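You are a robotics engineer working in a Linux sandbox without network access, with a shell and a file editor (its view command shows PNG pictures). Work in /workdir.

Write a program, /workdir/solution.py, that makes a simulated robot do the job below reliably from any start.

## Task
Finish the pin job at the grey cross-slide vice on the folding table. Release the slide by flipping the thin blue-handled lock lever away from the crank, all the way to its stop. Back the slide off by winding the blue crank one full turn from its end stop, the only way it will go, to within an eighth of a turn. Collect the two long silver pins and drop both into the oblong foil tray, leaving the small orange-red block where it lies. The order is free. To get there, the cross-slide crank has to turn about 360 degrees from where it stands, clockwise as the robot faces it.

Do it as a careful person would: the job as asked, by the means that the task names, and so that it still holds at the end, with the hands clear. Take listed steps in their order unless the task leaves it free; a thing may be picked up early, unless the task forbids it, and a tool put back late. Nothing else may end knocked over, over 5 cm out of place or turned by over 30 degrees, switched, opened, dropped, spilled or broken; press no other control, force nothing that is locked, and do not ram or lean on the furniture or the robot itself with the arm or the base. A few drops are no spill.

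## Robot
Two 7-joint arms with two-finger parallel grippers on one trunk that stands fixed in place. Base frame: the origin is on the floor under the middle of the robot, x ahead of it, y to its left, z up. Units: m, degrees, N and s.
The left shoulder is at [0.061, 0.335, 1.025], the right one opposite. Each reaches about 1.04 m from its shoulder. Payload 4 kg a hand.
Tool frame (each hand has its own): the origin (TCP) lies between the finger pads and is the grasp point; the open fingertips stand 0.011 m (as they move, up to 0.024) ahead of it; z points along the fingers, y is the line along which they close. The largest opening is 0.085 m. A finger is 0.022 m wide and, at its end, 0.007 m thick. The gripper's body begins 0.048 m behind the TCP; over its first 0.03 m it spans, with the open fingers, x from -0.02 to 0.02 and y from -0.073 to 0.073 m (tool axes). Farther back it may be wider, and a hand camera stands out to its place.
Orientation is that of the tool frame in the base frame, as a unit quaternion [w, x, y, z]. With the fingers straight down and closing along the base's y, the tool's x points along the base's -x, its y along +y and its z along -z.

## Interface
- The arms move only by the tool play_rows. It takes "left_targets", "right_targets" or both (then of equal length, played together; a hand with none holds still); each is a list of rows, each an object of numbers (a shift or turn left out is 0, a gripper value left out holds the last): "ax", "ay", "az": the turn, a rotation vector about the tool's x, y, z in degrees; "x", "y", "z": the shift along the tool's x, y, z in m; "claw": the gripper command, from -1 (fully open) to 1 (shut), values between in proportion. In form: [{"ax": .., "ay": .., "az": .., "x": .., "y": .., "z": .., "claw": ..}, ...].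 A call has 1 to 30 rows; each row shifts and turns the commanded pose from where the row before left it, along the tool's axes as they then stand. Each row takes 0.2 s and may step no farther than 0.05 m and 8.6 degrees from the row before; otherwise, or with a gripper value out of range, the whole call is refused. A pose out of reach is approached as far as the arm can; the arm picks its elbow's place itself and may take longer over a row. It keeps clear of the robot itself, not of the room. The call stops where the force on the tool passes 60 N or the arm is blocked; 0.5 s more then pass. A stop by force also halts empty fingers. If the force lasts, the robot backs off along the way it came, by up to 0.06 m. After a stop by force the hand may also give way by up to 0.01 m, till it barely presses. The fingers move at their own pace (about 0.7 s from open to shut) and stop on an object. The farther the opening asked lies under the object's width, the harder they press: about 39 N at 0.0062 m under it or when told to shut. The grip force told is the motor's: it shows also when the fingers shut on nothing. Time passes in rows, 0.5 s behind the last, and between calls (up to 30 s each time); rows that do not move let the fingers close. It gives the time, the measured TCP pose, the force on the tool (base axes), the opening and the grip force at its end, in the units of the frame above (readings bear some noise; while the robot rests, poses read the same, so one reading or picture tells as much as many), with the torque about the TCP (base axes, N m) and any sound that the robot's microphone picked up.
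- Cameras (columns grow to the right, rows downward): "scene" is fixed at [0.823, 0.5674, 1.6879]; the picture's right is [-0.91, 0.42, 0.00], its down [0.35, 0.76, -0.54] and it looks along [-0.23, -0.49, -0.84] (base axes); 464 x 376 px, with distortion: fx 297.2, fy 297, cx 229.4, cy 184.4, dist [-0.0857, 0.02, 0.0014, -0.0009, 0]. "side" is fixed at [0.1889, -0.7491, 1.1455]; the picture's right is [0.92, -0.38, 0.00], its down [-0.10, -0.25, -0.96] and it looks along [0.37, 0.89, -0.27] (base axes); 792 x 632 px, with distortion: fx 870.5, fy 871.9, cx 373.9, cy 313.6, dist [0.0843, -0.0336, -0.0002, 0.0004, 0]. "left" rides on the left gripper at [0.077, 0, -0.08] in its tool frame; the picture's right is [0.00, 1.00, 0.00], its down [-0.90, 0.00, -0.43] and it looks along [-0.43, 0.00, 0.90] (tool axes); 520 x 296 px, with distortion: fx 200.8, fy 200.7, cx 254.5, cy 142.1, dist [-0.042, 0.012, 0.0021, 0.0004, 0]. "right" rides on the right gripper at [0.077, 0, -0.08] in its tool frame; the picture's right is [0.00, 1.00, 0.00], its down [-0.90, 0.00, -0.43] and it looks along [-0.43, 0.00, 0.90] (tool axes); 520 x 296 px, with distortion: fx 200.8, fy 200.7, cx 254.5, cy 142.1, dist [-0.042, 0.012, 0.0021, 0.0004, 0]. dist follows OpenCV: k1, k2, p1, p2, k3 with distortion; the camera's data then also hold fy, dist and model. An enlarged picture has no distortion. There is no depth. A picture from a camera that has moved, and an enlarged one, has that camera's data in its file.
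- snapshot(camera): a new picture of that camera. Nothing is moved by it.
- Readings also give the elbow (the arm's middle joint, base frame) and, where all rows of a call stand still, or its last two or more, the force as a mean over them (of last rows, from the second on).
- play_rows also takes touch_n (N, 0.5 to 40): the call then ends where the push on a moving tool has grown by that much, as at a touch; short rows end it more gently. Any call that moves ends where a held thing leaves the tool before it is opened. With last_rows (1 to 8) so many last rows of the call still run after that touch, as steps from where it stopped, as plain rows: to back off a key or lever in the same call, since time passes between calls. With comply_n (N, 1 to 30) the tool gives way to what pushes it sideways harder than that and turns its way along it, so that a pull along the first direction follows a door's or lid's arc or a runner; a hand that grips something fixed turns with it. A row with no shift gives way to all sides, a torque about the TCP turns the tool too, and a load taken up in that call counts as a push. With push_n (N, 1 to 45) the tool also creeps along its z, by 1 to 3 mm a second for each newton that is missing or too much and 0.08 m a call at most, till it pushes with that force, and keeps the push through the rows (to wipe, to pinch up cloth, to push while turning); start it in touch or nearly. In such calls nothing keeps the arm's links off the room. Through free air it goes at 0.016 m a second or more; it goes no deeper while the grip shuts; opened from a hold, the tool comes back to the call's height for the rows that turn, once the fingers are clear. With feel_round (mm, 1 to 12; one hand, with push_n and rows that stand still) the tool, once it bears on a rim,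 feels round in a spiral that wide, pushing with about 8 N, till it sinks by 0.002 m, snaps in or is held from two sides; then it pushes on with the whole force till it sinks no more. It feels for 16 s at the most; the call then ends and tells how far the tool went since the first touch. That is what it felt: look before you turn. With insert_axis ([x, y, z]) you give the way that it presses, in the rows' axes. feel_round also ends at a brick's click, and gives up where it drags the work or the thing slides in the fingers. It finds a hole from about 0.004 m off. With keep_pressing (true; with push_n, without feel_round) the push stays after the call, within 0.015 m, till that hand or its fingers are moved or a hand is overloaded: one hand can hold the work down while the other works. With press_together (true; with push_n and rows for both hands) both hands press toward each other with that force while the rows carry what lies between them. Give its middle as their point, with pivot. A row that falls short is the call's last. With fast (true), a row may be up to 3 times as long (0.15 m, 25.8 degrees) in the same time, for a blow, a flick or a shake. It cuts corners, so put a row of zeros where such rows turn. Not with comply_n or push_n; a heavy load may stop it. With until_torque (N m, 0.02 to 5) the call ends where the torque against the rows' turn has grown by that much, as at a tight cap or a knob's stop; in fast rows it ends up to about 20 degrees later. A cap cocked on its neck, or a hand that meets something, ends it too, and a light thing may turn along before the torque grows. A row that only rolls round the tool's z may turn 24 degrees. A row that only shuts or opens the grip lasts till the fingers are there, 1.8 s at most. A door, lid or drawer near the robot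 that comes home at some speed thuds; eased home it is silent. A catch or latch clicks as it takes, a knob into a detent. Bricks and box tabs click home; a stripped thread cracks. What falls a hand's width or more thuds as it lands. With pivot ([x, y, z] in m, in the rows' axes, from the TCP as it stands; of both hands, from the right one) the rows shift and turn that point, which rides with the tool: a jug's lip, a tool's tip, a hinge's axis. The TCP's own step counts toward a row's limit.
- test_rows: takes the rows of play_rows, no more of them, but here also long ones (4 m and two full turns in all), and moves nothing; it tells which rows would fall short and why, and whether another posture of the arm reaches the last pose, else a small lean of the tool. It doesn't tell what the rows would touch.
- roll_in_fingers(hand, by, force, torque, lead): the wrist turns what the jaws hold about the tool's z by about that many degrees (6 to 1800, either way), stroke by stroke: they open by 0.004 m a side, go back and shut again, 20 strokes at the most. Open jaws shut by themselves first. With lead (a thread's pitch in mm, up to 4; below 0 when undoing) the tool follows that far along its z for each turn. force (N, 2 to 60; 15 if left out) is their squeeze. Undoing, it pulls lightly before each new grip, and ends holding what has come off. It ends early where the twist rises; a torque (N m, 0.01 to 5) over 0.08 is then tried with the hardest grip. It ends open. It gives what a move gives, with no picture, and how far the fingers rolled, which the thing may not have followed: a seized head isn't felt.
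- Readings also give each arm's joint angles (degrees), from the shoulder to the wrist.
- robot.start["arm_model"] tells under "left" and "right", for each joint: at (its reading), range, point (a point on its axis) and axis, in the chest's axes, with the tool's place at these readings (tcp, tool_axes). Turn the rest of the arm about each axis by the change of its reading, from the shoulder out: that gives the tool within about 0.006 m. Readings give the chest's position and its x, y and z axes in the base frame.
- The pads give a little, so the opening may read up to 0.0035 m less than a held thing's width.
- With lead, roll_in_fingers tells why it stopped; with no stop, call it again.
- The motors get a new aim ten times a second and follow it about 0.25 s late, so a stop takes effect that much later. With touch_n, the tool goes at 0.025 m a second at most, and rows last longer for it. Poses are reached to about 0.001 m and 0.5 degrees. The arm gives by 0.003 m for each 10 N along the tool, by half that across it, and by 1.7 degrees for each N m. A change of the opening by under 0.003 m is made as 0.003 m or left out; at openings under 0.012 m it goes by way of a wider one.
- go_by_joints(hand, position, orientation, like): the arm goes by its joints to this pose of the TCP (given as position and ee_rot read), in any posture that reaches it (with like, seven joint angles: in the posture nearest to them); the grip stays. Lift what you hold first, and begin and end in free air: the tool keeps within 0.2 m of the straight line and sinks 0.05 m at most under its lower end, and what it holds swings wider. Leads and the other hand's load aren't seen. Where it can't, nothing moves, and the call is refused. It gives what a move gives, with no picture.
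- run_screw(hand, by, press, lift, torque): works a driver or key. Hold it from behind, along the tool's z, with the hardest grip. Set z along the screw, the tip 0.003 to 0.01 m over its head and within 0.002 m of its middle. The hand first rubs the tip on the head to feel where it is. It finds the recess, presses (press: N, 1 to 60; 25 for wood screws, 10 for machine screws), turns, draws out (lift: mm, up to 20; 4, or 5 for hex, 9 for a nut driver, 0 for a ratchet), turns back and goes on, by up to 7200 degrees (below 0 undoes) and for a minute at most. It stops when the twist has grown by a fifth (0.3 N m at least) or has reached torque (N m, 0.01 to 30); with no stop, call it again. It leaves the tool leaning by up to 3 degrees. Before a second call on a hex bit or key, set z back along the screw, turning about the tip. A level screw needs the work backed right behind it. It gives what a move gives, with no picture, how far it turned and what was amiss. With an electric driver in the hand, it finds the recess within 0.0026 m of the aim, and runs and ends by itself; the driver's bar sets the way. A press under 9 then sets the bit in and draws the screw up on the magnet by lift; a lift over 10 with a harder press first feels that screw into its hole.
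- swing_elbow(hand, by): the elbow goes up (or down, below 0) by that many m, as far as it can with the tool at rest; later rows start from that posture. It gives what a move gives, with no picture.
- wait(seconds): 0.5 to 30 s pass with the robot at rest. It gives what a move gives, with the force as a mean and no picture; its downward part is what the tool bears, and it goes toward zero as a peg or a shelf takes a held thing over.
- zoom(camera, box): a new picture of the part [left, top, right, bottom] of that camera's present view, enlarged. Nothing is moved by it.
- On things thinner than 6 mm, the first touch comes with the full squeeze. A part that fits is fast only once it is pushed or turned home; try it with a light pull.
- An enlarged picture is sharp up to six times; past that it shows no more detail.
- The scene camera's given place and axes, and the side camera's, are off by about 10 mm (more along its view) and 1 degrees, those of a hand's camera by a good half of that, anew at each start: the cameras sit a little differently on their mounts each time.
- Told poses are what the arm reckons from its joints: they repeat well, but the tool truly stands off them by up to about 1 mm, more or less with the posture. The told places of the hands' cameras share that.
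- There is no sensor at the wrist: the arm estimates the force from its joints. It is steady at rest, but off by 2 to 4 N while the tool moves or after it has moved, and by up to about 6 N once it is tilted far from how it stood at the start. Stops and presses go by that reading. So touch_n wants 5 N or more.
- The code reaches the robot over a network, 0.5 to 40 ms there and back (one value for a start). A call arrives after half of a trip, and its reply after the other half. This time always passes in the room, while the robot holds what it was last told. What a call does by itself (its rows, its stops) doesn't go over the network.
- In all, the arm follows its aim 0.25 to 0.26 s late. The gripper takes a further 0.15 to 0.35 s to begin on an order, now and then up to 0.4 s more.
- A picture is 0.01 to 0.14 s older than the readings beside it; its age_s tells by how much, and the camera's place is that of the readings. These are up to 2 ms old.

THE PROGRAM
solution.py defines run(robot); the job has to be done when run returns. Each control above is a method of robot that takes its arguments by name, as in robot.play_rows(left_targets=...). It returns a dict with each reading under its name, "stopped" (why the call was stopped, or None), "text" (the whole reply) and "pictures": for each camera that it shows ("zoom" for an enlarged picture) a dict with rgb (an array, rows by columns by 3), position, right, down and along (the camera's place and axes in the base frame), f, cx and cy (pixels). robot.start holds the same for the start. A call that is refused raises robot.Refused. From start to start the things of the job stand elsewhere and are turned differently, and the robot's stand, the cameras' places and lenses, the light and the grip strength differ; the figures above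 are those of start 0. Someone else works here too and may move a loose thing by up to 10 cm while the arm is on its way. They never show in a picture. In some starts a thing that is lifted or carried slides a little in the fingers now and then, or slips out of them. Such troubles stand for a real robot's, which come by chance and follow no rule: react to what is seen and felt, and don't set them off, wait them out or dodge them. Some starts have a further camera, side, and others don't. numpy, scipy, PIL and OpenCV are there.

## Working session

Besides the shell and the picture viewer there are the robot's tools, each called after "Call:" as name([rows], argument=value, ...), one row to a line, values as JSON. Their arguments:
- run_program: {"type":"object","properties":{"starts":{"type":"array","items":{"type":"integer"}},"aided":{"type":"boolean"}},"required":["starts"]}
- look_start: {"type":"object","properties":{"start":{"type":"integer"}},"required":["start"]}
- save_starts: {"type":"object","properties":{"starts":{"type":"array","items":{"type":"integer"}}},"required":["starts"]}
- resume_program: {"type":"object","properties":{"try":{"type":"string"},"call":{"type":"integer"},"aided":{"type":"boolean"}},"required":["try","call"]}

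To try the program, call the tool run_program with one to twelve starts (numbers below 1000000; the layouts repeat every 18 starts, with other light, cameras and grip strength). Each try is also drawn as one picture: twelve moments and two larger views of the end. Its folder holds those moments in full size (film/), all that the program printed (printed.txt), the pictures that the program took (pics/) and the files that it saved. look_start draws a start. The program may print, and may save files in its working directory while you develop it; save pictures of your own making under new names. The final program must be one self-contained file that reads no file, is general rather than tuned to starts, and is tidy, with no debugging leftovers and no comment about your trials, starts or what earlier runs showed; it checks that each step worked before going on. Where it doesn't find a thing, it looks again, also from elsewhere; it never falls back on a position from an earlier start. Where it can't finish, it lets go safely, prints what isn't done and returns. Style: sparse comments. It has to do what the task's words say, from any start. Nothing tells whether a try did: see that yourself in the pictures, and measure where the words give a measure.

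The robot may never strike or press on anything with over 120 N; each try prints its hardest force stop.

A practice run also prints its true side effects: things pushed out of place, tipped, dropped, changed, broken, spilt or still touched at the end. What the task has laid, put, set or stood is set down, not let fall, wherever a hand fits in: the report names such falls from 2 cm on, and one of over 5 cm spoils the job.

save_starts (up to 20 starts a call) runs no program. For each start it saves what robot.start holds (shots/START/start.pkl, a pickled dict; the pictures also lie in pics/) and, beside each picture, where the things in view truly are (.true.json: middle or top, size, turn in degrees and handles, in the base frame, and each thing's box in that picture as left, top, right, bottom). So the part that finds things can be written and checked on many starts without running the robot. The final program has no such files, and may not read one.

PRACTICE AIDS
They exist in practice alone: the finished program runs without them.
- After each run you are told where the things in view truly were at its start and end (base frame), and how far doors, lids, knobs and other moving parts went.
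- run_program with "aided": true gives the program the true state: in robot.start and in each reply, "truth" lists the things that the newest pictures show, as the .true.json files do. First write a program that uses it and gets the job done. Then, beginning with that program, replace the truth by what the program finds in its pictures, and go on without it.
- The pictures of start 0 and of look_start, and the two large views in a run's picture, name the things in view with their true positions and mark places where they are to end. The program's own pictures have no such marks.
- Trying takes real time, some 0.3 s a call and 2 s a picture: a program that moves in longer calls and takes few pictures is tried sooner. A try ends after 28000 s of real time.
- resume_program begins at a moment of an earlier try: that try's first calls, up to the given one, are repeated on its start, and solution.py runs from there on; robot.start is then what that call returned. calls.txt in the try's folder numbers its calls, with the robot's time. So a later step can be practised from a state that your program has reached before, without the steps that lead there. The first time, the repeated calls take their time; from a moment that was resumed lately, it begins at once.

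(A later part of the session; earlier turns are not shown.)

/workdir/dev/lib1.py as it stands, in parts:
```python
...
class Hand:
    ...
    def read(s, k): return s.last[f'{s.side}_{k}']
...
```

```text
grip t 54.9 [0.7491, 0.1356, 0.7694] err [0.1, -0.2, 1.1] 0.2 F [0.2, -1.3, 0.7] w 0.0155 38.0 J [13, 73, -12, 31, 13, 75, 70]  [50.0, 0.0]
lift t 56.2 [0.7471, 0.1358, 0.8873] err [-1.0, 0.2, -2.1] 0.2 F [0.7, -0.3, -2.5] w 0.0155 38.0 J [14, 69, -12, 18, 12, 92, 72]  [50.0, 0.0]
lean 0 0 85.0
over t 58.1 [0.6651, 0.2992, 0.9158] err [-0.1, -1.4, 0.8] 0.4 F [1.5, -0.7, -2.2] w 0.0155 38.0 J [-4, 47, -16, 60, 12, 74, 85]  [50.0, 0.0]
set t 61.8 [0.6651, 0.3022, 0.793] err [0.0, 0.0, 0.0] 0.0 F [1.0, -1.4, -1.1] w 0.0155 38.2 J [-4, 55, -14, 68, 14, 58, 83] stopped in row 2 (left hand): the force on the tool changed by as much as was asked; the commanded pose now lies on the row's line, as far along as the tool got [50.0, 0.0]
open t 62.9 [0.6653, 0.3022, 0.7932] err [0.2, 0.0, 0.2] 0.2 F [1.1, -1.6, 0.3] w 0.0295 0.1 J [-4, 55, -14, 68, 14, 58, 83]  [50.0, 0.0]
A t 69.0 [0.6311, 0.2271, 1.1003] err [1.1, 0.1, 0.3] 0.3 F [0.3, -1.4, -0.5] w 0.0853 0.0 J [14, 23, 4, 71, 2, 67, -12]  [50.0, 0.0]

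start 7: the program ran to its end; ended at 70 s after 54 calls; force stops 0; side effects: none; picture: runs/006_start7/film.png
truly, at the start (base frame, m): cross-slide lock lever middle [0.552, -0.099, 0.8], turned to 50.0 degrees (shut 0.0, open 50.0); cross-slide crank middle [0.48, -0.213, 0.82], turned to 0.0 degrees (shut 0.0, open 2160.0); pedal pivot pin middle [0.59, 0.149, 0.755], turned 180.0 degrees; foil pan middle [0.815, 0.358, 0.77], turned -5.0 degrees; pedal pivot pin middle [0.75, 0.146, 0.755], turned 180.0 degrees; vice slide middle [0.741, -0.183, 0.827], slid to 0.0 (shut 0.0, open 0.03)
truly, at the end (base frame, m): cross-slide lock lever middle [0.552, -0.099, 0.8], turned to 50.0 degrees (shut 0.0, open 50.0); cross-slide crank middle [0.48, -0.213, 0.82], turned to 0.0 degrees (shut 0.0, open 2160.0); pedal pivot pin middle [0.752, 0.335, 0.759], turned -95.0 degrees; foil pan middle [0.815, 0.358, 0.77], turned -5.0 degrees; pedal pivot pin middle [0.845, 0.325, 0.759], turned -98.0 degrees; vice slide middle [0.741, -0.183, 0.827], slid to 0.0 (shut 0.0, open 0.03); steel offcut middle [0.792, 0.38, 0.756], turned 4.0 degrees; small rubbing block middle [0.9, 0.15, 0.755], turned 180.0 degrees
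truly, parts that move: cross-slide lock lever turns from 0 (shut) to 50 (open) degrees: 50 at the start, 50 to 50 on the way, 50 at the end; cross-slide crank turns from 0 (shut) to 2160 (open) degrees: 0 at the start, 0 to 0 on the way, 0 at the end; vice slide slides from 0 (shut) to 30 (open) mm: 0 at the start, 0 to 0 on the way, 0 at the end
1.5] 0.2 F [0.9, 0.7, 3.0] w 0.0161 36.3 J [6, 54, -25, 80, 26, 52, 51]  [50.0, 0.0]
lift t 28.3 [0.5901, 0.1396, 0.8879] err [-0.5, 0.1, -1.6] 0.3 F [0.2, 0.7, -1.8] w 0.0161 36.4 J [5, 46, -28, 74, 22, 66, 55]  [50.0, 0.0]
lean 0 0 175.0
over t 31.3 [0.7678, 0.3339, 0.9149] err [0.1, -0.1, -0.1] 0.3 F [0.0, -0.3, -2.4] w 0.0155 36.8 J [-1, 72, -8, 5, 8, 103, 5]  [50.0, 0.0]
set t 35.5 [0.768, 0.3338, 0.7742] err [0.3, -0.2, 4.2] 0.3 F [-0.8, 0.5, 4.2] w 0.0155 37.1 J [-2, 73, -8, 30, 8, 77, 3]  [50.0, 0.0]
open t 37.1 [0.7679, 0.3339, 0.7742] err [0.2, -0.1, 4.2] 0.3 F [0.2, 0.8, 0.5] w 0.0295 0.1 J [-2, 73, -8, 30, 8, 77, 3]  [50.0, 0.0]
A t 42.9 [0.6308, 0.2268, 1.1] err [0.8, -0.2, 0.0] 0.2 F [0.5, 0.1, -0.6] w 0.0849 0.1 J [7, 23, -8, 71, 9, 67, -16]  [50.0, 0.0]
lean 2 0
pre t 46.6 [0.7462, 0.136, 0.8893] err [1.2, 0.0, 1.4] 0.5 F [0.7, -0.2, 0.0] w 0.0849 0.0 J [13, 69, -22, 20, 21, 91, 70]  [50.0, 0.0]
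low t 49.5 [0.7487, 0.1362, 0.7826] err [-0.5, 0.2, 0.6] 0.0 F [1.4, -0.3, 0.3] w 0.045 0.1 J [11, 72, -21, 32, 21, 76, 68]  [50.0, 0.0]
touch t 52.6 [0.7489, 0.136, 0.768] err [0.0, 0.0, 0.0] 0.0 F [-0.8, 0.3, 0.5] w 0.045 0.2 J [11, 73, -21, 32, 21, 75, 68] stopped in row 13 (left hand): the force on the tool changed by as much as was asked; the commanded pose now lies on the row's line, as far along as the tool got [50.0, 0.0]
backed t 53.3 [0.7489, 0.1362, 0.769] err [0.0, 0.2, 0.0] 0.2 F [0.1, 0.3, -0.6] w 0.045 0.0 J [11, 73, -21, 32, 21, 75, 68]  [50.0, 0.0]
grip t 54.6 [0.749, 0.1359, 0.7703] err [0.1, -0.1, 1.3] 0.2 F [0.8, -0.2, 0.8] w 0.0155 36.9 J [11, 73, -21, 32, 21, 75, 68]  [50.0, 0.0]
lift t 55.9 [0.7481, 0.1362, 0.8883] err [0.1, 0.3, -2.0] 0.2 F [0.4, 1.2, -2.7] w 0.0155 37.2 J [13, 69, -20, 19, 20, 91, 70]  [50.0, 0.0]
lean 0 18 175.0
over t 58.7 [0.8333, 0.3277, 0.9111] err [1.5, -0.7, 0.2] 0.2 F [0.5, -1.1, -2.6] w 0.0155 36.6 J [-3, 61, -11, 35, 8, 67, 3]  [50.0, 0.0]
set t 62.6 [0.8506, 0.3268, 0.7877] err [0.0, 0.0, 0.0] 0.0 F [-0.5, -0.5, -1.7] w 0.0155 37.0 J [-3, 70, -10, 37, 9, 56, 3] stopped in row 2 (left hand): the force on the tool changed by as much as was asked; the commanded pose now lies on the row's line, as far along as the tool got [50.0, 0.0]
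open t 63.9 [0.8507, 0.3267, 0.7877] err [0.1, -0.1, 0.0] 0.2 F [-0.4, -0.3, -0.6] w 0.0295 0.1 J [-3, 70, -10, 37, 9, 56, 3]  [50.0, 0.0]
A t 70.0 [0.6308, 0.2272, 1.1002] err [0.8, 0.2, 0.2] 0.1 F [0.0, 0.4, 0.5] w 0.0849 0.1 J [7, 23, -8, 71, 9, 67, -16]  [50.0, 0.0]

start 8: the program ran to its end; ended at 71 s after 54 calls; force stops 0; side effects: none; picture: runs/006_start8/film.png
truly, at the start (base frame, m): cross-slide lock lever middle [0.552, -0.099, 0.8], turned to 50.0 degrees (shut 0.0, open 50.0); cross-slide crank middle [0.48, -0.213, 0.82], turned to 0.0 degrees (shut 0.0, open 2160.0); pedal pivot pin middle [0.59, 0.149, 0.755], turned 180.0 degrees; foil pan middle [0.794, 0.342, 0.77], turned -22.0 degrees; pedal pivot pin middle [0.75, 0.146, 0.755], turned 180.0 degrees
truly, at the end (base frame, m): cross-slide lock lever middle [0.552, -0.099, 0.8], turned to 50.0 degrees (shut 0.0, open 50.0); cross-slide crank middle [0.48, -0.213, 0.82], turned to 0.0 degrees (shut 0.0, open 2160.0); pedal pivot pin middle [0.733, 0.337, 0.759], turned -113.0 degrees; foil pan middle [0.794, 0.342, 0.77], turned -22.0 degrees; pedal pivot pin middle [0.815, 0.301, 0.77], turned -111.0 degrees; steel offcut middle [0.779, 0.37, 0.756], turned -13.0 degrees; vice slide middle [0.741, -0.183, 0.827], slid to 0.0 (shut 0.0, open 0.03); small rubbing block middle [0.9, 0.15, 0.755], turned 180.0 degrees
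truly, parts that move: cross-slide lock lever turns from 0 (shut) to 50 (open) degrees: 50 at the start, 50 to 50 on the way, 50 at the end; cross-slide crank turns from 0 (shut) to 2160 (open) degrees: 0 at the start, 0 to 0 on the way, 0 at the end; vice slide slides from 0 (shut) to 30 (open) mm: 0 at the start, 0 to 0 on the way, 0 at the end
] w 0.0156 41.4 J [11, 53, -16, 80, 17, 50, 58]  [50.0, 0.0]
lift t 29.7 [0.59, 0.1392, 0.8873] err [-1.0, 0.0, -2.1] 0.3 F [0.0, -0.5, -3.0] w 0.0156 41.9 J [10, 44, -19, 74, 14, 65, 60]  [50.0, 0.0]
lean 0 0 158.0
over t 32.2 [0.7429, 0.3318, 0.916] err [1.1, -1.1, 1.0] 0.5 F [-0.2, -1.7, -1.8] w 0.0156 41.4 J [-1, 61, -3, 29, 3, 90, 22]  [50.0, 0.0]
set t 36.2 [0.7423, 0.3328, 0.7733] err [0.5, -0.1, 3.3] 0.2 F [-1.3, -0.5, 3.3] w 0.0156 42.1 J [-1, 67, -3, 43, 3, 70, 22]  [50.0, 0.0]
open t 38.1 [0.7423, 0.3327, 0.7733] err [0.5, -0.2, 3.3] 0.2 F [0.6, -0.7, 0.6] w 0.0296 0.0 J [-1, 67, -3, 43, 3, 70, 22]  [50.0, 0.0]
A t 43.8 [0.6311, 0.2261, 1.0991] err [1.1, -0.9, -0.9] 0.4 F [-0.6, -1.1, 0.0] w 0.085 0.0 J [14, 23, 2, 71, 4, 66, -14]  [50.0, 0.0]
lean 2 0
pre t 47.5 [0.7447, 0.1359, 0.889] err [-0.3, -0.1, 1.1] 0.2 F [0.0, 0.5, -0.5] w 0.085 0.2 J [14, 68, -15, 21, 14, 90, 71]  [50.0, 0.0]
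low t 50.4 [0.7495, 0.1359, 0.7817] err [0.3, -0.1, -0.3] 0.0 F [-0.6, -0.1, -0.6] w 0.0452 0.0 J [13, 72, -14, 30, 14, 77, 70]  [50.0, 0.0]
touch t 53.4 [0.7494, 0.1367, 0.7675] err [0.0, 0.0, 0.0] 0.0 F [-0.9, -0.6, -0.3] w 0.0456 0.7 J [13, 73, -14, 31, 14, 75, 70] stopped in row 12 (left hand): the force on the tool changed by as much as was asked; the commanded pose now lies on the row's line, as far along as the tool got [50.0, 0.0]
backed t 54.1 [0.7494, 0.1365, 0.7688] err [0.0, -0.2, 0.3] 0.1 F [-0.4, -1.1, -1.6] w 0.0452 0.2 J [13, 73, -14, 31, 15, 75, 70]  [50.0, 0.0]
grip t 55.4 [0.7495, 0.136, 0.7697] err [0.1, -0.7, 1.2] 0.4 F [-1.3, -1.2, 1.2] w 0.016 41.6 J [13, 73, -14, 31, 14, 75, 70]  [50.0, 0.0]
lift t 56.8 [0.748, 0.136, 0.8881] err [-0.5, 0.0, -1.6] 0.2 F [-0.7, -0.5, -0.9] w 0.0156 42.1 J [14, 69, -14, 18, 14, 92, 72]  [50.0, 0.0]
lean 6 9 158.0
over t 60.1 [0.8096, 0.2964, 0.915] err [-0.4, 0.3, 1.5] 0.1 F [-0.1, -1.0, -0.8] w 0.0156 42.2 J [3, 65, -5, 23, 8, 82, 18]  [50.0, 0.0]
set t 64.5 [0.8215, 0.2988, 0.7939] err [0.0, 0.0, 0.0] 0.0 F [0.1, -1.6, -1.2] w 0.0156 41.7 J [2, 71, -5, 31, 8, 68, 16] stopped in row 2 (left hand): the force on the tool changed by as much as was asked; the commanded pose now lies on the row's line, as far along as the tool got [50.0, 0.0]
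open t 65.6 [0.821, 0.2977, 0.7941] err [-0.5, -1.1, 0.2] 0.0 F [-0.2, -2.3, 0.6] w 0.0296 0.1 J [2, 71, -5, 31, 8, 68, 16]  [50.0, 0.0]
A t 70.8 [0.6301, 0.2261, 1.0993] err [0.1, -0.9, -0.7] 0.1 F [0.2, -1.4, -2.0] w 0.0846 0.0 J [11, 23, -2, 71, 6, 67, -14]  [50.0, 0.0]

start 9: the program ran to its end; ended at 72 s after 54 calls; force stops 0; side effects: none; picture: runs/006_start9/film.png
truly, at the start (base frame, m): cross-slide lock lever middle [0.552, -0.149, 0.8], turned to 50.0 degrees (shut 0.0, open 50.0); cross-slide crank middle [0.48, -0.263, 0.82], turned to 0.0 degrees (shut 0.0, open 2160.0); pedal pivot pin middle [0.59, 0.099, 0.755], turned 180.0 degrees; foil pan middle [0.847, 0.286, 0.77], turned -17.0 degrees; pedal pivot pin middle [0.75, 0.096, 0.755], turned 180.0 degrees
truly, at the end (base frame, m): cross-slide lock lever middle [0.552, -0.149, 0.8], turned to 50.0 degrees (shut 0.0, open 50.0); cross-slide crank middle [0.48, -0.263, 0.82], turned to 0.0 degrees (shut 0.0, open 2160.0); pedal pivot pin middle [0.782, 0.277, 0.759], turned -107.0 degrees; foil pan middle [0.847, 0.286, 0.77], turned -17.0 degrees; pedal pivot pin middle [0.873, 0.249, 0.759], turned -111.0 degrees; vice slide middle [0.741, -0.233, 0.827], slid to 0.0 (shut 0.0, open 0.03); steel offcut middle [0.829, 0.313, 0.756], turned -8.0 degrees; small rubbing block middle [0.9, 0.1, 0.755], turned 180.0 degrees
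truly, parts that move: cross-slide lock lever turns from 0 (shut) to 50 (open) degrees: 50 at the start, 50 to 50 on the way, 50 at the end; cross-slide crank turns from 0 (shut) to 2160 (open) degrees: 0 at the start, 0 to 0 on the way, 0 at the end; vice slide slides from 0 (shut) to 30 (open) mm: 0 at the start, 0 to 0 on the way, 0 at the end
 1.6] 0.5 F [-1.8, 3.7, 4.0] w 0.0159 26.9 J [22, 54, -4, 76, 4, 51, 63]  [50.0, 0.0]
lift t 29.4 [0.5903, 0.0882, 0.8883] err [-0.2, -0.1, -1.2] 0.0 F [0.3, -0.3, -2.1] w 0.0159 27.3 J [22, 45, -5, 69, 4, 66, 63]  [50.0, 0.0]
lean 0 6 163.0
over t 32.2 [0.7886, 0.2737, 0.9145] err [1.1, -1.2, -0.0] 0.5 F [-0.5, 0.4, -1.0] w 0.0156 27.0 J [5, 67, 9, 18, -10, 90, 15]  [50.0, 0.0]
set t 37.2 [0.7936, 0.2725, 0.7747] err [0.1, -0.6, 4.8] 0.2 F [1.8, 1.4, 3.1] w 0.0156 26.6 J [6, 72, 8, 32, -9, 71, 16]  [50.0, 0.0]
open t 39.5 [0.7929, 0.2724, 0.7734] err [-0.6, -0.7, 3.5] 0.2 F [1.9, 1.0, -0.7] w 0.0296 0.1 J [6, 72, 8, 32, -9, 71, 16]  [50.0, 0.0]
A t 45.4 [0.6314, 0.1775, 1.0998] err [1.4, 0.5, -0.2] 0.3 F [0.0, 0.7, -0.5] w 0.0853 0.0 J [26, 25, 14, 69, -1, 68, -14]  [50.0, 0.0]
lean 4 0
pre t 49.1 [0.7398, 0.086, 0.8888] err [-0.2, 0.0, 1.1] 0.3 F [-3.2, 0.9, 0.9] w 0.0853 0.0 J [19, 67, -5, 22, 7, 87, 68]  [50.0, 0.0]
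low t 51.7 [0.7485, 0.0864, 0.7813] err [0.1, 0.4, -0.6] 0.1 F [-0.6, 0.2, 1.8] w 0.0452 0.1 J [19, 73, -5, 28, 7, 75, 68]  [50.0, 0.0]
touch t 54.6 [0.7488, 0.0863, 0.7685] err [0.0, 0.0, 0.0] 0.0 F [0.1, 0.5, 1.4] w 0.0456 0.8 J [19, 74, -5, 28, 7, 74, 68] stopped in row 12 (left hand): the force on the tool changed by as much as was asked; the commanded pose now lies on the row's line, as far along as the tool got [50.0, 0.0]
backed t 55.4 [0.7491, 0.086, 0.7695] err [0.3, -0.3, 0.0] 0.2 F [-0.3, 0.5, -0.5] w 0.0452 0.0 J [19, 74, -5, 29, 7, 74, 68]  [50.0, 0.0]
grip t 56.7 [0.7492, 0.0858, 0.7702] err [0.4, -0.5, 0.7] 0.4 F [0.5, 1.0, 0.6] w 0.0156 26.8 J [19, 74, -5, 29, 7, 74, 68]  [50.0, 0.0]
lift t 58.2 [0.7473, 0.0855, 0.8886] err [0.2, -0.3, -1.5] 0.2 F [-0.9, 0.3, -2.4] w 0.0156 26.6 J [19, 70, -5, 14, 6, 92, 69]  [50.0, 0.0]
lean 6 21 163.0
over t 60.8 [0.851, 0.2479, 0.9073] err [-0.0, 0.9, -1.8] 0.7 F [-1.4, 0.6, -2.7] w 0.0156 26.2 J [7, 61, 3, 34, -2, 63, 12]  [50.0, 0.0]
set t 64.8 [0.8742, 0.2465, 0.7901] err [0.0, 0.0, 0.0] 0.0 F [-2.5, 0.8, -1.1] w 0.0156 26.6 J [7, 72, 3, 32, -2, 54, 12] stopped in row 2 (left hand): the force on the tool changed by as much as was asked; the commanded pose now lies on the row's line, as far along as the tool got [50.0, 0.0]
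open t 66.0 [0.8744, 0.2463, 0.7911] err [0.2, -0.2, 1.0] 0.0 F [-2.9, 0.7, -0.7] w 0.03 0.0 J [7, 72, 3, 32, -2, 54, 12]  [50.0, 0.0]
A t 71.5 [0.63, 0.176, 1.0983] err [0.0, -1.0, -1.7] 0.2 F [1.0, 2.4, -0.2] w 0.0853 0.0 J [23, 24, 8, 69, 2, 67, -17]  [50.0, 0.0]

start 10: the program ran to its end; ended at 69 s after 54 calls; force stops 0; side effects: none; picture: runs/006_start10/film.png
truly, at the start (base frame, m): cross-slide lock lever middle [0.552, -0.149, 0.8], turned to 50.0 degrees (shut 0.0, open 50.0); cross-slide crank middle [0.48, -0.263, 0.82], turned to 0.0 degrees (shut 0.0, open 2160.0); pedal pivot pin middle [0.59, 0.099, 0.755], turned 180.0 degrees; foil pan middle [0.639, 0.256, 0.77], turned -179.0 degrees; pedal pivot pin middle [0.75, 0.096, 0.755], turned 180.0 degrees; steel offcut middle [0.664, 0.236, 0.756], turned -170.0 degrees; vice slide middle [0.741, -0.233, 0.827], slid to 0.0 (shut 0.0, open 0.03)
truly, at the end (base frame, m): cross-slide lock lever middle [0.552, -0.149, 0.8], turned to 50.0 degrees (shut 0.0, open 50.0); cross-slide crank middle [0.48, -0.263, 0.82], turned to 0.0 degrees (shut 0.0, open 2160.0); pedal pivot pin middle [0.675, 0.284, 0.759], turned -89.0 degrees; foil pan middle [0.639, 0.256, 0.77], turned -179.0 degrees; pedal pivot pin middle [0.582, 0.267, 0.759], turned -101.0 degrees; steel offcut middle [0.664, 0.236, 0.756], turned -170.0 degrees; vice slide middle [0.741, -0.233, 0.827], slid to 0.0 (shut 0.0, open 0.03); small rubbing block middle [0.9, 0.1, 0.755], turned 180.0 degrees
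truly, parts that move: cross-slide lock lever turns from 0 (shut) to 50 (open) degrees: 50 at the start, 50 to 50 on the way, 50 at the end; cross-slide crank turns from 0 (shut) to 2160 (open) degrees: 0 at the start, 0 to 0 on the way, 0 at the end; vice slide slides from 0 (shut) to 30 (open) mm: 0 at the start, 0 to 0 on the way, 0 at the end
1.4] 0.0 F [-0.8, 1.6, 2.8] w 0.0156 29.2 J [15, 55, -19, 75, 20, 53, 52]  [50.0, 0.0]
lift t 29.3 [0.5899, 0.09, 0.8876] err [0.6, 1.6, -1.3] 0.0 F [-0.8, 1.3, -2.3] w 0.0156 29.0 J [14, 46, -21, 69, 17, 68, 55]  [50.0, 0.0]
lean 0 0 181.0
over t 32.3 [0.6827, 0.2843, 0.9141] err [-0.8, -0.5, -0.9] 0.4 F [0.3, 1.3, -1.8] w 0.0156 29.0 J [4, 50, 0, 54, 0, 77, -5]  [50.0, 0.0]
set t 36.4 [0.6847, 0.2846, 0.7727] err [1.2, -0.2, 2.7] 0.3 F [-3.2, 0.9, 3.4] w 0.0156 29.2 J [4, 58, 0, 63, 0, 59, -5]  [50.0, 0.0]
open t 38.4 [0.6847, 0.2846, 0.7727] err [1.2, -0.2, 2.7] 0.3 F [-1.6, 0.7, 0.4] w 0.03 0.0 J [4, 58, 0, 63, 0, 59, -5]  [50.0, 0.0]
A t 43.2 [0.6301, 0.1776, 1.0994] err [0.1, 0.6, -0.6] 0.1 F [2.7, 0.4, -0.9] w 0.0851 0.0 J [19, 24, 2, 69, 6, 68, -19]  [50.0, 0.0]
lean 4 0
pre t 46.2 [0.7398, 0.0857, 0.8881] err [-0.2, -0.3, 0.4] 0.5 F [-0.5, 1.1, 1.8] w 0.0851 0.0 J [18, 68, -15, 21, 16, 88, 67]  [50.0, 0.0]
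low t 48.7 [0.7477, 0.086, 0.7818] err [-0.7, -0.0, -0.1] 0.1 F [1.2, 2.1, 3.2] w 0.0452 0.1 J [17, 73, -14, 28, 16, 76, 66]  [50.0, 0.0]
touch t 51.9 [0.7485, 0.0856, 0.768] err [0.0, 0.0, 0.0] 0.0 F [0.5, 0.7, 1.9] w 0.0452 0.3 J [17, 74, -14, 28, 16, 75, 66] stopped in row 13 (left hand): the force on the tool changed by as much as was asked; the commanded pose now lies on the row's line, as far along as the tool got [50.0, 0.0]
backed t 52.6 [0.7481, 0.0857, 0.7689] err [-0.4, 0.1, -0.1] 0.1 F [0.6, 0.5, 0.9] w 0.0452 0.0 J [17, 74, -14, 29, 16, 74, 66]  [50.0, 0.0]
grip t 54.4 [0.7484, 0.0855, 0.7698] err [-0.1, -0.1, 0.8] 0.1 F [-0.2, -0.1, 2.8] w 0.016 28.8 J [17, 74, -14, 28, 16, 74, 66]  [50.0, 0.0]
lift t 55.7 [0.7458, 0.0851, 0.888] err [-0.5, -0.4, -1.7] 0.2 F [0.0, 0.1, -0.2] w 0.016 29.0 J [18, 70, -14, 15, 15, 91, 68]  [50.0, 0.0]
lean 0 0 181.0
over t 58.8 [0.5945, 0.2845, 0.9162] err [1.0, 1.3, 1.2] 0.4 F [0.4, 1.1, -0.4] w 0.0156 28.8 J [5, 37, 1, 78, -1, 65, -5]  [50.0, 0.0]
set t 62.7 [0.5944, 0.2837, 0.7878] err [0.0, 0.0, 0.0] 0.0 F [0.1, 1.3, 0.1] w 0.0156 29.2 J [5, 47, 1, 86, -1, 47, -5] stopped in row 2 (left hand): the force on the tool changed by as much as was asked; the commanded pose now lies on the row's line, as far along as the tool got [50.0, 0.0]
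open t 64.0 [0.5946, 0.2834, 0.7893] err [0.2, -0.3, 1.5] 0.1 F [0.0, 0.2, 0.9] w 0.03 0.1 J [5, 47, 1, 86, -1, 47, -5]  [50.0, 0.0]
A t 68.6 [0.6301, 0.176, 1.0997] err [0.1, -1.0, -0.3] 0.4 F [-0.4, -0.4, 0.9] w 0.0847 0.1 J [20, 25, 2, 68, 6, 68, -19]  [50.0, 0.0]

start 11: the program ran to its end; ended at 70 s after 54 calls; force stops 0; side effects: none; picture: runs/006_start11/film.png
truly, at the start (base frame, m): cross-slide lock lever middle [0.552, -0.149, 0.8], turned to 50.0 degrees (shut 0.0, open 50.0); cross-slide crank middle [0.48, -0.263, 0.82], turned to 0.0 degrees (shut 0.0, open 2160.0); pedal pivot pin middle [0.59, 0.099, 0.755], turned 180.0 degrees; foil pan middle [0.821, 0.274, 0.77], turned -6.0 degrees; pedal pivot pin middle [0.75, 0.096, 0.755], turned 180.0 degrees; vice slide middle [0.741, -0.233, 0.827], slid to 0.0 (shut 0.0, open 0.03)
truly, at the end (base frame, m): cross-slide lock lever middle [0.552, -0.149, 0.8], turned to 50.0 degrees (shut 0.0, open 50.0); cross-slide crank middle [0.48, -0.263, 0.82], turned to 0.0 degrees (shut 0.0, open 2160.0); pedal pivot pin middle [0.758, 0.25, 0.759], turned -96.0 degrees; foil pan middle [0.821, 0.274, 0.77], turned -6.0 degrees; pedal pivot pin middle [0.851, 0.239, 0.759], turned -102.0 degrees; vice slide middle [0.741, -0.233, 0.827], slid to 0.0 (shut 0.0, open 0.03); steel offcut middle [0.798, 0.296, 0.756], turned 3.0 degrees; small rubbing block middle [0.9, 0.1, 0.755], turned 180.0 degrees
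truly, parts that move: cross-slide lock lever turns from 0 (shut) to 50 (open) degrees: 50 at the start, 50 to 50 on the way, 50 at the end; cross-slide crank turns from 0 (shut) to 2160 (open) degrees: 0 at the start, 0 to 0 on the way, 0 at the end; vice slide slides from 0 (shut) to 30 (open) mm: 0 at the start, 0 to 0 on the way, 0 at the end
 -0.5, 2.6] w 0.016 40.4 J [17, 55, -15, 75, 16, 53, 55]  [50.0, 0.0]
lift t 29.3 [0.59, 0.0895, 0.8872] err [-1.3, 0.6, -2.3] 0.3 F [-0.6, -0.7, -2.7] w 0.0155 40.4 J [16, 46, -17, 69, 13, 67, 57]  [50.0, 0.0]
lean 0 3 174.0
over t 32.8 [0.7704, 0.2505, 0.9163] err [1.4, -0.8, 1.4] 0.2 F [-1.0, -0.5, -1.9] w 0.0155 40.5 J [6, 67, 1, 17, -1, 94, 0]  [50.0, 0.0]
set t 36.9 [0.7719, 0.2509, 0.7744] err [-0.2, -0.1, 4.4] 0.2 F [0.7, 0.1, 5.0] w 0.0155 39.6 J [6, 71, 1, 34, -1, 73, 0]  [50.0, 0.0]
open t 39.6 [0.7717, 0.251, 0.7737] err [-0.4, 0.0, 3.7] 0.3 F [0.4, -0.5, 0.6] w 0.0295 0.1 J [6, 71, 1, 34, -1, 73, 0]  [50.0, 0.0]
A t 44.6 [0.6295, 0.1771, 1.0986] err [-0.5, 0.1, -1.4] 0.3 F [0.1, -1.2, 0.3] w 0.0848 0.1 J [20, 24, 3, 69, 5, 67, -19]  [50.0, 0.0]
lean 4 0
pre t 47.7 [0.7396, 0.0855, 0.8875] err [-0.4, -0.5, -0.2] 0.4 F [-0.4, -0.3, 0.4] w 0.0848 0.0 J [18, 68, -14, 20, 14, 89, 67]  [50.0, 0.0]
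low t 50.2 [0.7485, 0.0863, 0.7822] err [0.1, 0.3, 0.3] 0.0 F [-0.1, -0.4, 0.9] w 0.0448 0.0 J [17, 74, -13, 28, 14, 76, 66]  [50.0, 0.0]
touch t 53.0 [0.7482, 0.0856, 0.7689] err [0.0, 0.0, 0.0] 0.0 F [-0.2, -1.1, 2.3] w 0.0452 0.2 J [17, 74, -13, 28, 14, 75, 66] stopped in row 12 (left hand): the force on the tool changed by as much as was asked; the commanded pose now lies on the row's line, as far along as the tool got [50.0, 0.0]
backed t 53.7 [0.748, 0.0858, 0.7695] err [-0.2, 0.2, -0.4] 0.1 F [0.3, -1.5, 1.1] w 0.0452 0.1 J [17, 74, -13, 28, 14, 75, 66]  [50.0, 0.0]
grip t 55.0 [0.7487, 0.0859, 0.7706] err [0.5, 0.3, 0.7] 0.1 F [0.6, -1.5, 2.2] w 0.0155 39.8 J [17, 74, -13, 28, 14, 75, 66]  [50.0, 0.0]
lift t 56.3 [0.7456, 0.0859, 0.8874] err [-1.0, 0.0, -3.1] 0.3 F [-0.8, 0.0, -2.6] w 0.0155 40.3 J [19, 71, -13, 14, 13, 92, 68]  [50.0, 0.0]
lean 0 21 174.0
over t 59.2 [0.8337, 0.2447, 0.912] err [0.5, 0.1, 2.5] 0.8 F [-0.1, -0.7, -0.3] w 0.0155 40.1 J [5, 57, -2, 42, 2, 59, -1]  [50.0, 0.0]
set t 63.1 [0.8544, 0.2425, 0.7913] err [0.0, 0.0, 0.0] 0.0 F [-0.4, -0.5, -1.8] w 0.0155 40.2 J [6, 68, -2, 42, 2, 49, -1] stopped in row 2 (left hand): the force on the tool changed by as much as was asked; the commanded pose now lies on the row's line, as far along as the tool got [50.0, 0.0]
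open t 64.2 [0.8549, 0.2427, 0.7929] err [0.5, 0.2, 1.6] 0.0 F [-0.7, -0.4, -0.1] w 0.0295 0.1 J [6, 68, -2, 42, 2, 49, -1]  [50.0, 0.0]
A t 69.6 [0.6305, 0.1777, 1.0991] err [0.5, 0.7, -0.9] 0.4 F [0.1, -1.2, 0.2] w 0.0853 0.1 J [19, 24, 1, 69, 6, 68, -19]  [50.0, 0.0]

start 12: the program ran to its end; ended at 67 s after 54 calls; force stops 0; side effects: none; picture: runs/006_start12/film.png
truly, at the start (base frame, m): cross-slide lock lever middle [0.552, -0.149, 0.8], turned to 50.0 degrees (shut 0.0, open 50.0); cross-slide crank middle [0.48, -0.263, 0.82], turned to 0.0 degrees (shut 0.0, open 2160.0); pedal pivot pin middle [0.59, 0.099, 0.755], turned 180.0 degrees; foil pan middle [0.698, 0.272, 0.77], turned -174.0 degrees; pedal pivot pin middle [0.75, 0.096, 0.755], turned 180.0 degrees
truly, at the end (base frame, m): cross-slide lock lever middle [0.552, -0.149, 0.8], turned to 50.0 degrees (shut 0.0, open 50.0); cross-slide crank middle [0.48, -0.263, 0.82], turned to 0.0 degrees (shut 0.0, open 2160.0); pedal pivot pin middle [0.731, 0.304, 0.759], turned -84.0 degrees; foil pan middle [0.698, 0.272, 0.77], turned -174.0 degrees; pedal pivot pin middle [0.64, 0.293, 0.766], turned -83.0 degrees; steel offcut middle [0.725, 0.254, 0.756], turned -165.0 degrees; vice slide middle [0.741, -0.233, 0.827], slid to 0.0 (shut 0.0, open 0.03); small rubbing block middle [0.9, 0.1, 0.755], turned 180.0 degrees
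truly, parts that move: cross-slide lock lever turns from 0 (shut) to 50 (open) degrees: 50 at the start, 50 to 50 on the way, 50 at the end; cross-slide crank turns from 0 (shut) to 2160 (open) degrees: 0 at the start, 0 to 0 on the way, 0 at the end; vice slide slides from 0 (shut) to 30 (open) mm: 0 at the start, 0 to 0 on the way, 0 at the end
2.3] w 0.016 32.9 J [28, 53, 8, 76, -8, 51, 71]  [50.0, 0.0]
lift t 28.7 [0.589, 0.0886, 0.8881] err [-1.1, -0.7, -1.5] 0.2 F [-1.7, -0.9, -2.9] w 0.016 32.7 J [28, 44, 7, 70, -6, 66, 69]  [50.0, 0.0]
lean 0 0 186.0
over t 31.7 [0.7386, 0.305, 0.9147] err [-1.2, 0.4, -0.3] 0.4 F [-0.6, -1.0, -2.6] w 0.0156 32.3 J [9, 60, 27, 33, -23, 89, -1]  [50.0, 0.0]
set t 35.8 [0.7404, 0.3044, 0.7742] err [0.6, -0.2, 4.2] 0.6 F [-0.5, -0.7, 4.0] w 0.0156 32.7 J [10, 68, 27, 44, -26, 73, 3]  [50.0, 0.0]
open t 37.4 [0.7405, 0.3044, 0.7743] err [0.7, -0.2, 4.3] 0.7 F [0.3, -0.8, 0.1] w 0.0296 0.1 J [10, 68, 27, 44, -26, 73, 3]  [50.0, 0.0]
A t 42.2 [0.631, 0.1771, 1.1002] err [1.0, 0.1, 0.2] 0.3 F [-0.7, 0.1, -1.0] w 0.085 0.0 J [38, 26, 33, 69, -11, 69, -7]  [50.0, 0.0]
lean 4 0
pre t 45.3 [0.7406, 0.085, 0.8883] err [0.6, -1.0, 0.6] 0.4 F [-1.2, -1.7, 0.0] w 0.085 0.0 J [22, 68, 9, 20, -7, 89, 72]  [50.0, 0.0]
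low t 47.8 [0.7481, 0.0859, 0.7816] err [-0.3, -0.1, -0.3] 0.0 F [-0.7, -0.4, 1.0] w 0.0452 0.0 J [22, 72, 8, 29, -7, 75, 72]  [50.0, 0.0]
touch t 50.6 [0.7487, 0.086, 0.7686] err [0.0, 0.0, 0.0] 0.0 F [-1.5, -0.5, 2.9] w 0.0452 0.1 J [22, 73, 11, 29, -9, 74, 73] stopped in row 12 (left hand): the force on the tool changed by as much as was asked; the commanded pose now lies on the row's line, as far along as the tool got [50.0, 0.0]
backed t 51.4 [0.7489, 0.0859, 0.7697] err [0.2, -0.1, 0.1] 0.3 F [-1.1, -0.5, 1.2] w 0.0452 0.0 J [22, 73, 11, 29, -9, 74, 73]  [50.0, 0.0]
grip t 52.7 [0.749, 0.0858, 0.7702] err [0.3, -0.2, 0.6] 0.4 F [-1.0, -0.7, 1.9] w 0.0156 32.9 J [22, 73, 11, 29, -9, 74, 72]  [50.0, 0.0]
lift t 54.1 [0.7465, 0.0867, 0.8894] err [-0.4, 0.9, -0.7] 0.2 F [-0.6, -2.1, -0.8] w 0.0156 32.9 J [21, 69, 10, 16, -9, 91, 71]  [50.0, 0.0]
lean 0 0 186.0
over t 57.1 [0.6504, 0.2944, 0.9155] err [0.1, -0.7, 0.5] 0.6 F [-0.8, 0.4, -1.6] w 0.0156 32.7 J [17, 46, 28, 66, -20, 73, 4]  [50.0, 0.0]
set t 60.8 [0.6507, 0.2959, 0.7898] err [0.0, 0.0, 0.0] 0.0 F [0.0, -0.7, -0.9] w 0.0156 32.5 J [16, 54, 25, 73, -24, 58, 7] stopped in row 2 (left hand): the force on the tool changed by as much as was asked; the commanded pose now lies on the row's line, as far along as the tool got [50.0, 0.0]
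open t 61.9 [0.6508, 0.2949, 0.7898] err [0.1, -1.0, 0.0] 0.1 F [0.1, -0.4, 0.4] w 0.0296 0.0 J [16, 54, 25, 73, -24, 58, 7]  [50.0, 0.0]
A t 66.5 [0.6295, 0.1772, 1.1012] err [-0.5, 0.2, 1.2] 0.4 F [0.1, -0.4, -0.2] w 0.0846 0.1 J [36, 26, 31, 69, -11, 68, -8]  [50.0, 0.0]
```

```bash
cd /workdir; grep -l MOVED runs/006*/printed.txt; grep -h "^lift" runs/006*/printed.txt | grep -o "w 0.[0-9]*" | sort | uniq -c; cat > dev/viewm.py <<'E'
import pickle,sys,cv2,numpy as np,glob
tag=sys.argv[1]; cols=int(sys.argv[2]); ims=[]
for f in sys.argv[3:]:
    for d in pickle.load(open(f+'/data.pkl','rb')):
        if d['tag']==tag:
            i=cv2.resize(d['pic']['rgb'][...,::-1],(520,296)).copy(); cv2.putText(i,f[5:],(3,12),0,.5,(0,255,255),1); ims.append(i)
while len(ims)%cols: ims.append(ims[0]*0)
cv2.imwrite('m1.png',np.vstack([np.hstack(ims[i:i+cols]) for i in range(0,len(ims),cols)]))
E
python3 dev/viewm.py B0 3 runs/006_start{1..12}
```

```text
      6 w 0.0155
     12 w 0.0156
      1 w 0.0159
      4 w 0.016
      1 w 0.0161
```

View /workdir/m1.png

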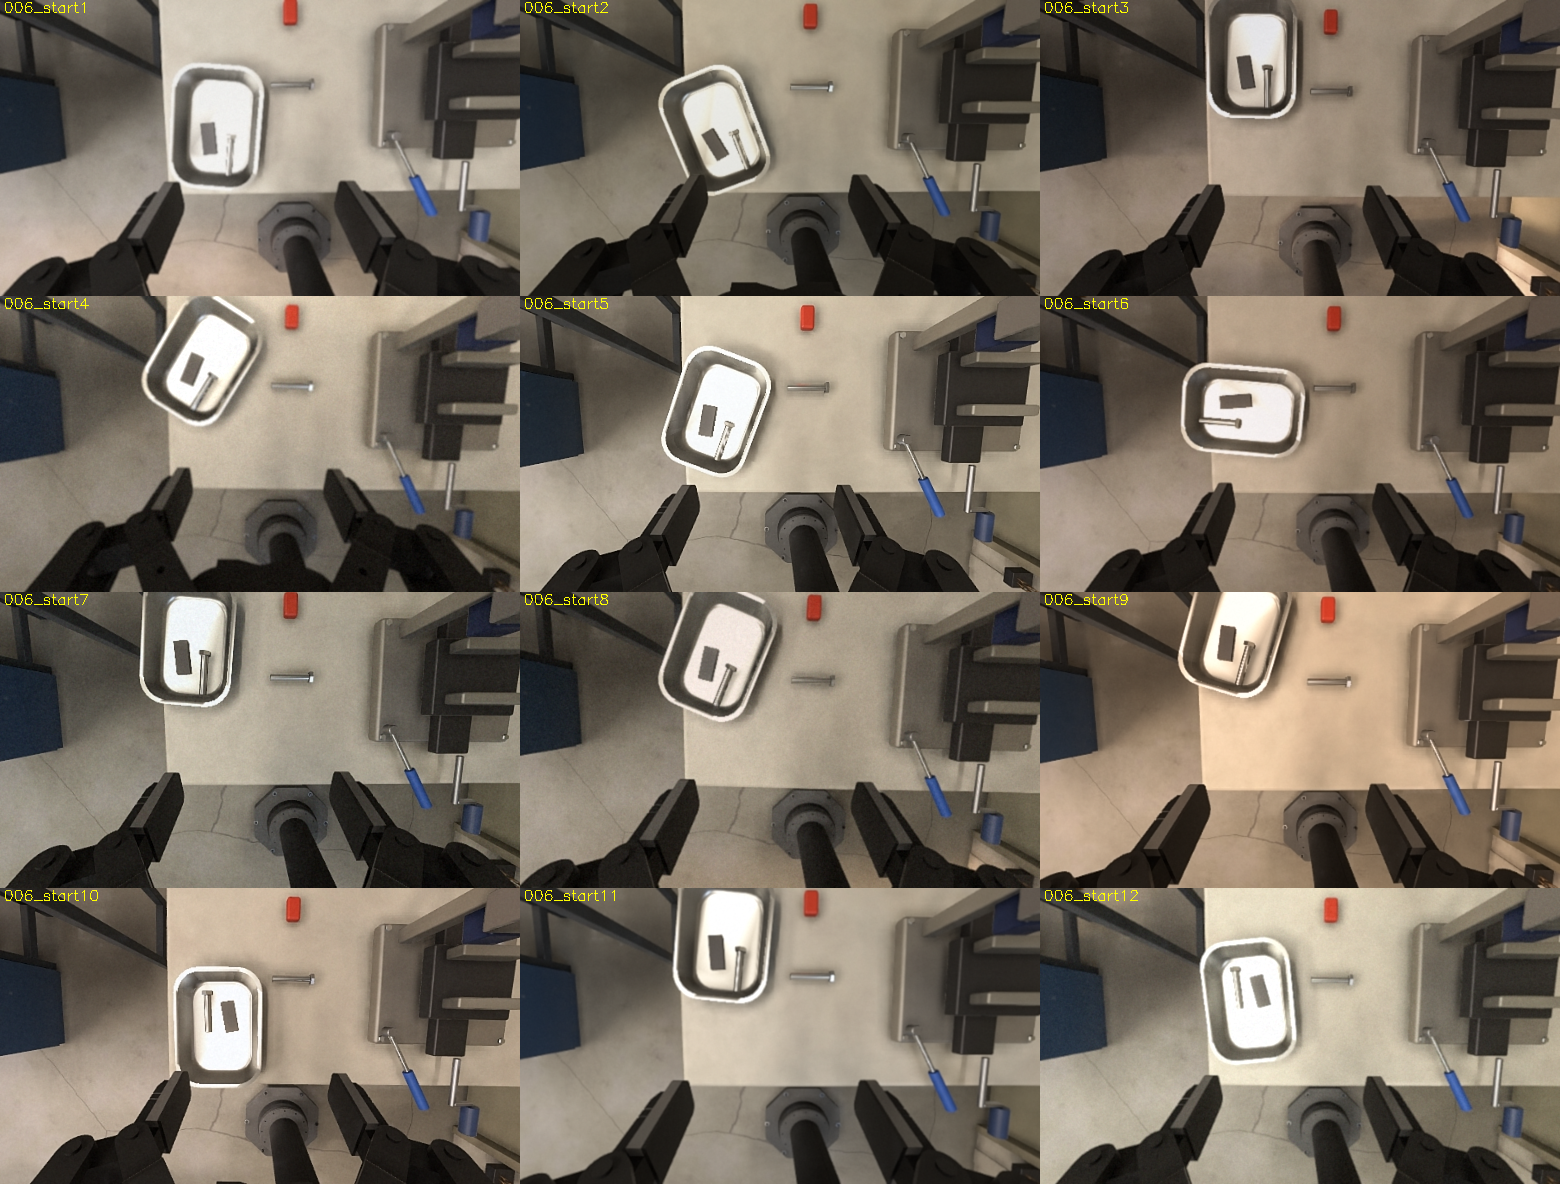

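```bash
cd /workdir; cat > dev/p_view.py <<'E'
import itertools

import cv2
import numpy as np
from scipy.optimize import least_squares
from scipy.spatial.transform import Rotation

X, Y, Z = np.eye(3)


def turn(axis, degrees):
    return Rotation.from_rotvec(np.asarray(axis, float) * degrees, degrees=True).as_matrix()


class View:
    """A picture with its camera; mount corrects the camera's told place (shift, turn)."""

    def __init__(self, picture, mount=np.zeros(6)):
        self.picture = picture
        self.rgb = picture["rgb"]
        axes = np.array([picture["right"], picture["down"], picture["along"]], float)
        self.place = np.array(picture["position"], float) + mount[:3] @ axes
        self.axes = Rotation.from_rotvec(mount[3:]).as_matrix() @ axes
        self.focus = np.array([picture["f"], picture.get("fy", picture["f"])], float)
        self.centre = np.array([picture["cx"], picture["cy"]], float)
        self.dist = np.array(picture.get("dist", np.zeros(5)), float)

    def flat(self, points):
        local = (points - self.place) @ self.axes.T
        return local[..., :2] / np.maximum(local[..., 2:], 1e-3)

    def pixels(self, points):
        x, y = np.moveaxis(np.clip(self.flat(points), -2, 2), -1, 0)
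        k1, k2, p1, p2, k3 = self.dist
        r = x * x + y * y
        gain = 1 + r * (k1 + r * (k2 + r * k3))
        bent = [x * gain + 2 * p1 * x * y + p2 * (r + 2 * x * x), y * gain + p1 * (r + 2 * y * y) + 2 * p2 * x * y]
        return np.stack(bent, -1) * self.focus + self.centre

    def unbend(self, pixels):
        bent = ((np.asarray(pixels, float) - self.centre) / self.focus).reshape(-1, 1, 2)
        return cv2.undistortPoints(bent, np.eye(3), self.dist).reshape(-1, 2)
E
cat > dev/t_vice0.py <<'E'
import pickle,glob
exec(open('dev/p_view.py').read())
A=np.radians(np.arange(0,360,22.5)); DIRS=np.stack([np.cos(A),np.sin(A)])
def blobs(v):
    rgb=cv2.GaussianBlur(v.rgb.astype(np.float32),(0,0),0.7)+12
    b=np.log(rgb[...,2]/rgb[...,0]); b-=np.median(b)
    n,lab,st,_=cv2.connectedComponentsWithStats((b>0.42).astype(np.uint8))
    out=[]
    for i in range(1,n):
        if st[i,4]<25: continue
        px=np.argwhere(lab==i)[:,::-1]
        f=v.unbend(cv2.convexHull(px.astype(np.int32))[:,0])
        out.append(((f@DIRS).max(0),v.unbend(px.mean(0))[0],st[i],np.median(b[lab==i])))
    return out
def cyl(c,u,L,r):
    a=np.cross(u,Z); a/=np.linalg.norm(a); b=np.cross(u,a)
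    ring=r*(np.outer(np.cos(A),a)+np.outer(np.sin(A),b))
    return np.vstack([c+u*L/2+ring,c-u*L/2+ring])
for f in sorted(glob.glob('runs/00[56]*/data.pkl')):
    D=pickle.load(open(f,'rb')); T={t['name']:t for t in D[0]['truth']}
    c=np.array(T['cross-slide crank']['handles'][0]); l=np.array(T['cross-slide lock lever']['handles'][0]); pv=np.array(T['cross-slide lock lever']['pivot'])
    obs=[]
    for d in D:
        if d['tag'].startswith('vice'):
            v=View(d['pic']); B=blobs(v)
            obs.append((d['pic'],[min(B,key=lambda b:np.linalg.norm(b[1]-v.flat(p))) for p in (c,l)]))
    def res(q):
        r=[]
        u=turn(Z,q[6])@turn(Y,q[7])@X
        for pic,(bc,bl) in obs:
            v=View(pic,q[12:18]*np.array([1e-3]*3+[np.pi/180]*3))
            r+=[((v.flat(cyl(c+q[0:3]*1e-3,X,q[8]*1e-3,q[9]*1e-3))@DIRS).max(0)-bc[0])*200,((v.flat(cyl(l+q[3:6]*1e-3,u,q[10]*1e-3,q[11]*1e-3))@DIRS).max(0)-bl[0])*200]
        return np.concatenate(r+[q[12:15]/4,q[15:18]/0.4])
    s=least_squares(res,np.r_[np.zeros(6),27.5,0,55,14,75,9,np.zeros(6)],loss='soft_l1')
    print(f[5:-9].ljust(12),' '.join('%5.1f'%x for x in s.x),'rms %.2f'%np.std(s.fun),'blue %.2f %.2f'%(obs[0][1][0][3],obs[0][1][1][3]))
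E
python3 dev/t_vice0.py
```

```text
005_start0    -0.2  -5.5  -2.0  -0.3  -0.9  -0.1  27.4   4.1  58.5   5.1  88.7   8.5   0.0  -0.5  -0.1   0.1   0.4   0.2 rms 2.13 blue 0.54 0.93
006_start1     2.0  10.4   2.6  -0.1  -0.2   0.2  27.7   2.5  56.1   3.4  86.6   8.4   3.7  -5.1  -0.6   0.0  -0.0  -0.1 rms 0.81 blue 0.49 0.87
006_start10    0.2  -2.6   5.7  -0.1   1.3  -0.7  27.5   3.0  55.6   4.4  88.0   8.5   2.7  -1.4  -0.4  -0.2   0.1   0.4 rms 0.56 blue 0.51 0.89
006_start11   -0.5  -1.2   7.6  -1.6  -0.5   0.1  27.4   3.1  54.1  -3.9  86.7   8.4   2.2  -1.6  -0.1  -0.0   0.1   0.3 rms 0.54 blue 0.49 0.91
006_start12    3.6   4.9  10.1   5.4   1.1  -7.3  26.6   0.9  54.1   2.7  89.8   8.6   3.9   8.7   2.1  -2.6   0.4   0.1 rms 2.46 blue 0.51 0.90
006_start2     0.3  -3.0  -1.1  -2.2  -3.1  -0.3  27.5   3.7  54.2  -4.4  85.1   8.1   2.6   0.1  -0.3   0.0   0.3   0.2 rms 2.47 blue 0.50 0.89
006_start3     1.1   0.7  -5.7  -0.6  -2.3  -1.7  26.8   3.8  53.6   7.8  84.1   8.0  -0.6  -0.1  -0.0   0.5   0.4  -0.2 rms 1.42 blue 0.53 0.91
006_start4     1.5  11.5   1.9  -0.4  -0.9  -1.4  27.2   2.9  54.9   2.6  86.4   8.1   7.5  -6.0  -0.3   0.1  -0.1   0.2 rms 0.73 blue 0.48 0.89
006_start5     1.0   0.4   1.9  -0.3  -2.1  -1.5  26.6   3.0  52.9   4.4  83.8   8.0   6.9  -7.2  -0.3  -0.0   0.1   0.7 rms 2.51 blue 0.51 0.87
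006_start6    -2.5   2.7   5.7  -3.6  -1.3   1.7  27.6   3.4  54.8   7.7  86.5   8.3  -0.8   1.3  -0.0   1.7  -0.5  -0.3 rms 2.45 blue 0.51 0.93
006_start7     1.1   8.8   2.5   1.1  -0.3  -1.2  27.5   3.3  58.4   2.8  89.3   8.7   7.4  -2.6  -0.2  -0.1  -0.0  -0.1 rms 0.61 blue 0.50 0.91
006_start8     0.4  -3.0   2.4   0.4   0.0  -0.9  27.2   3.3  56.6   5.2  87.9   8.5  -0.4  -4.1  -0.2   0.3   0.4   0.1 rms 2.82 blue 0.53 0.88
006_start9     0.4   8.3   2.8   1.1   0.9  -1.1  27.2   3.3  58.1   2.9  90.4   8.6   6.5  -2.8  -0.2   0.2  -0.2   0.0 rms 2.38 blue 0.50 0.90
```

```bash
cd /workdir; cat > dev/t_blue.py <<'E'
import pickle,glob,cv2,numpy as np
ims=[]
for f,tag,cam in [('runs/006_start12','vice3','right'),('runs/006_start5','vice1','right'),('runs/006_start3','start','right'),('runs/005_start0','start','left'),('runs/006_start4','start','right'),('runs/006_start3','A','left')]:
    d=[d for d in pickle.load(open(f+'/data.pkl','rb')) if d['tag']==tag and d['cam']==cam][0]
    rgb=cv2.GaussianBlur(d['pic']['rgb'].astype(np.float32),(0,0),0.7)
    g=np.median((rgb+5)/(rgb.mean(2,keepdims=True)+5),axis=(0,1)); rgb=rgb/g
    b=(rgb[...,2]-rgb[...,0])/(rgb.mean(2)+25)
    print(f,g.round(2),np.percentile(b,[50,90,97,99,99.5,99.9]).round(2))
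    ims.append(cv2.applyColorMap(np.clip(b*255+25,0,255).astype(np.uint8),cv2.COLORMAP_TURBO))
cv2.imwrite('m1.png',np.vstack([np.hstack(ims[:3]),np.hstack(ims[3:])]))
E
python3 dev/t_blue.py
```

```text
runs/006_start12 [1.08 1.02 0.9 ] [-0.01  0.03  0.08  0.45  0.8   0.89]
runs/006_start5 [1.12 1.01 0.88] [-0.01  0.04  0.07  0.43  0.78  0.91]
runs/006_start3 [1.11 1.   0.88] [-0.01  0.03  0.08  0.31  0.36  0.64]
runs/005_start0 [1.21 0.99 0.8 ] [-0.02  0.03  0.34  0.36  0.37  0.79]
runs/006_start4 [1.06 1.02 0.93] [-0.01  0.03  0.09  0.38  0.41  0.76]
runs/006_start3 [1.12 1.   0.88] [-0.01  0.06  0.3   0.34  0.43  0.86]
```

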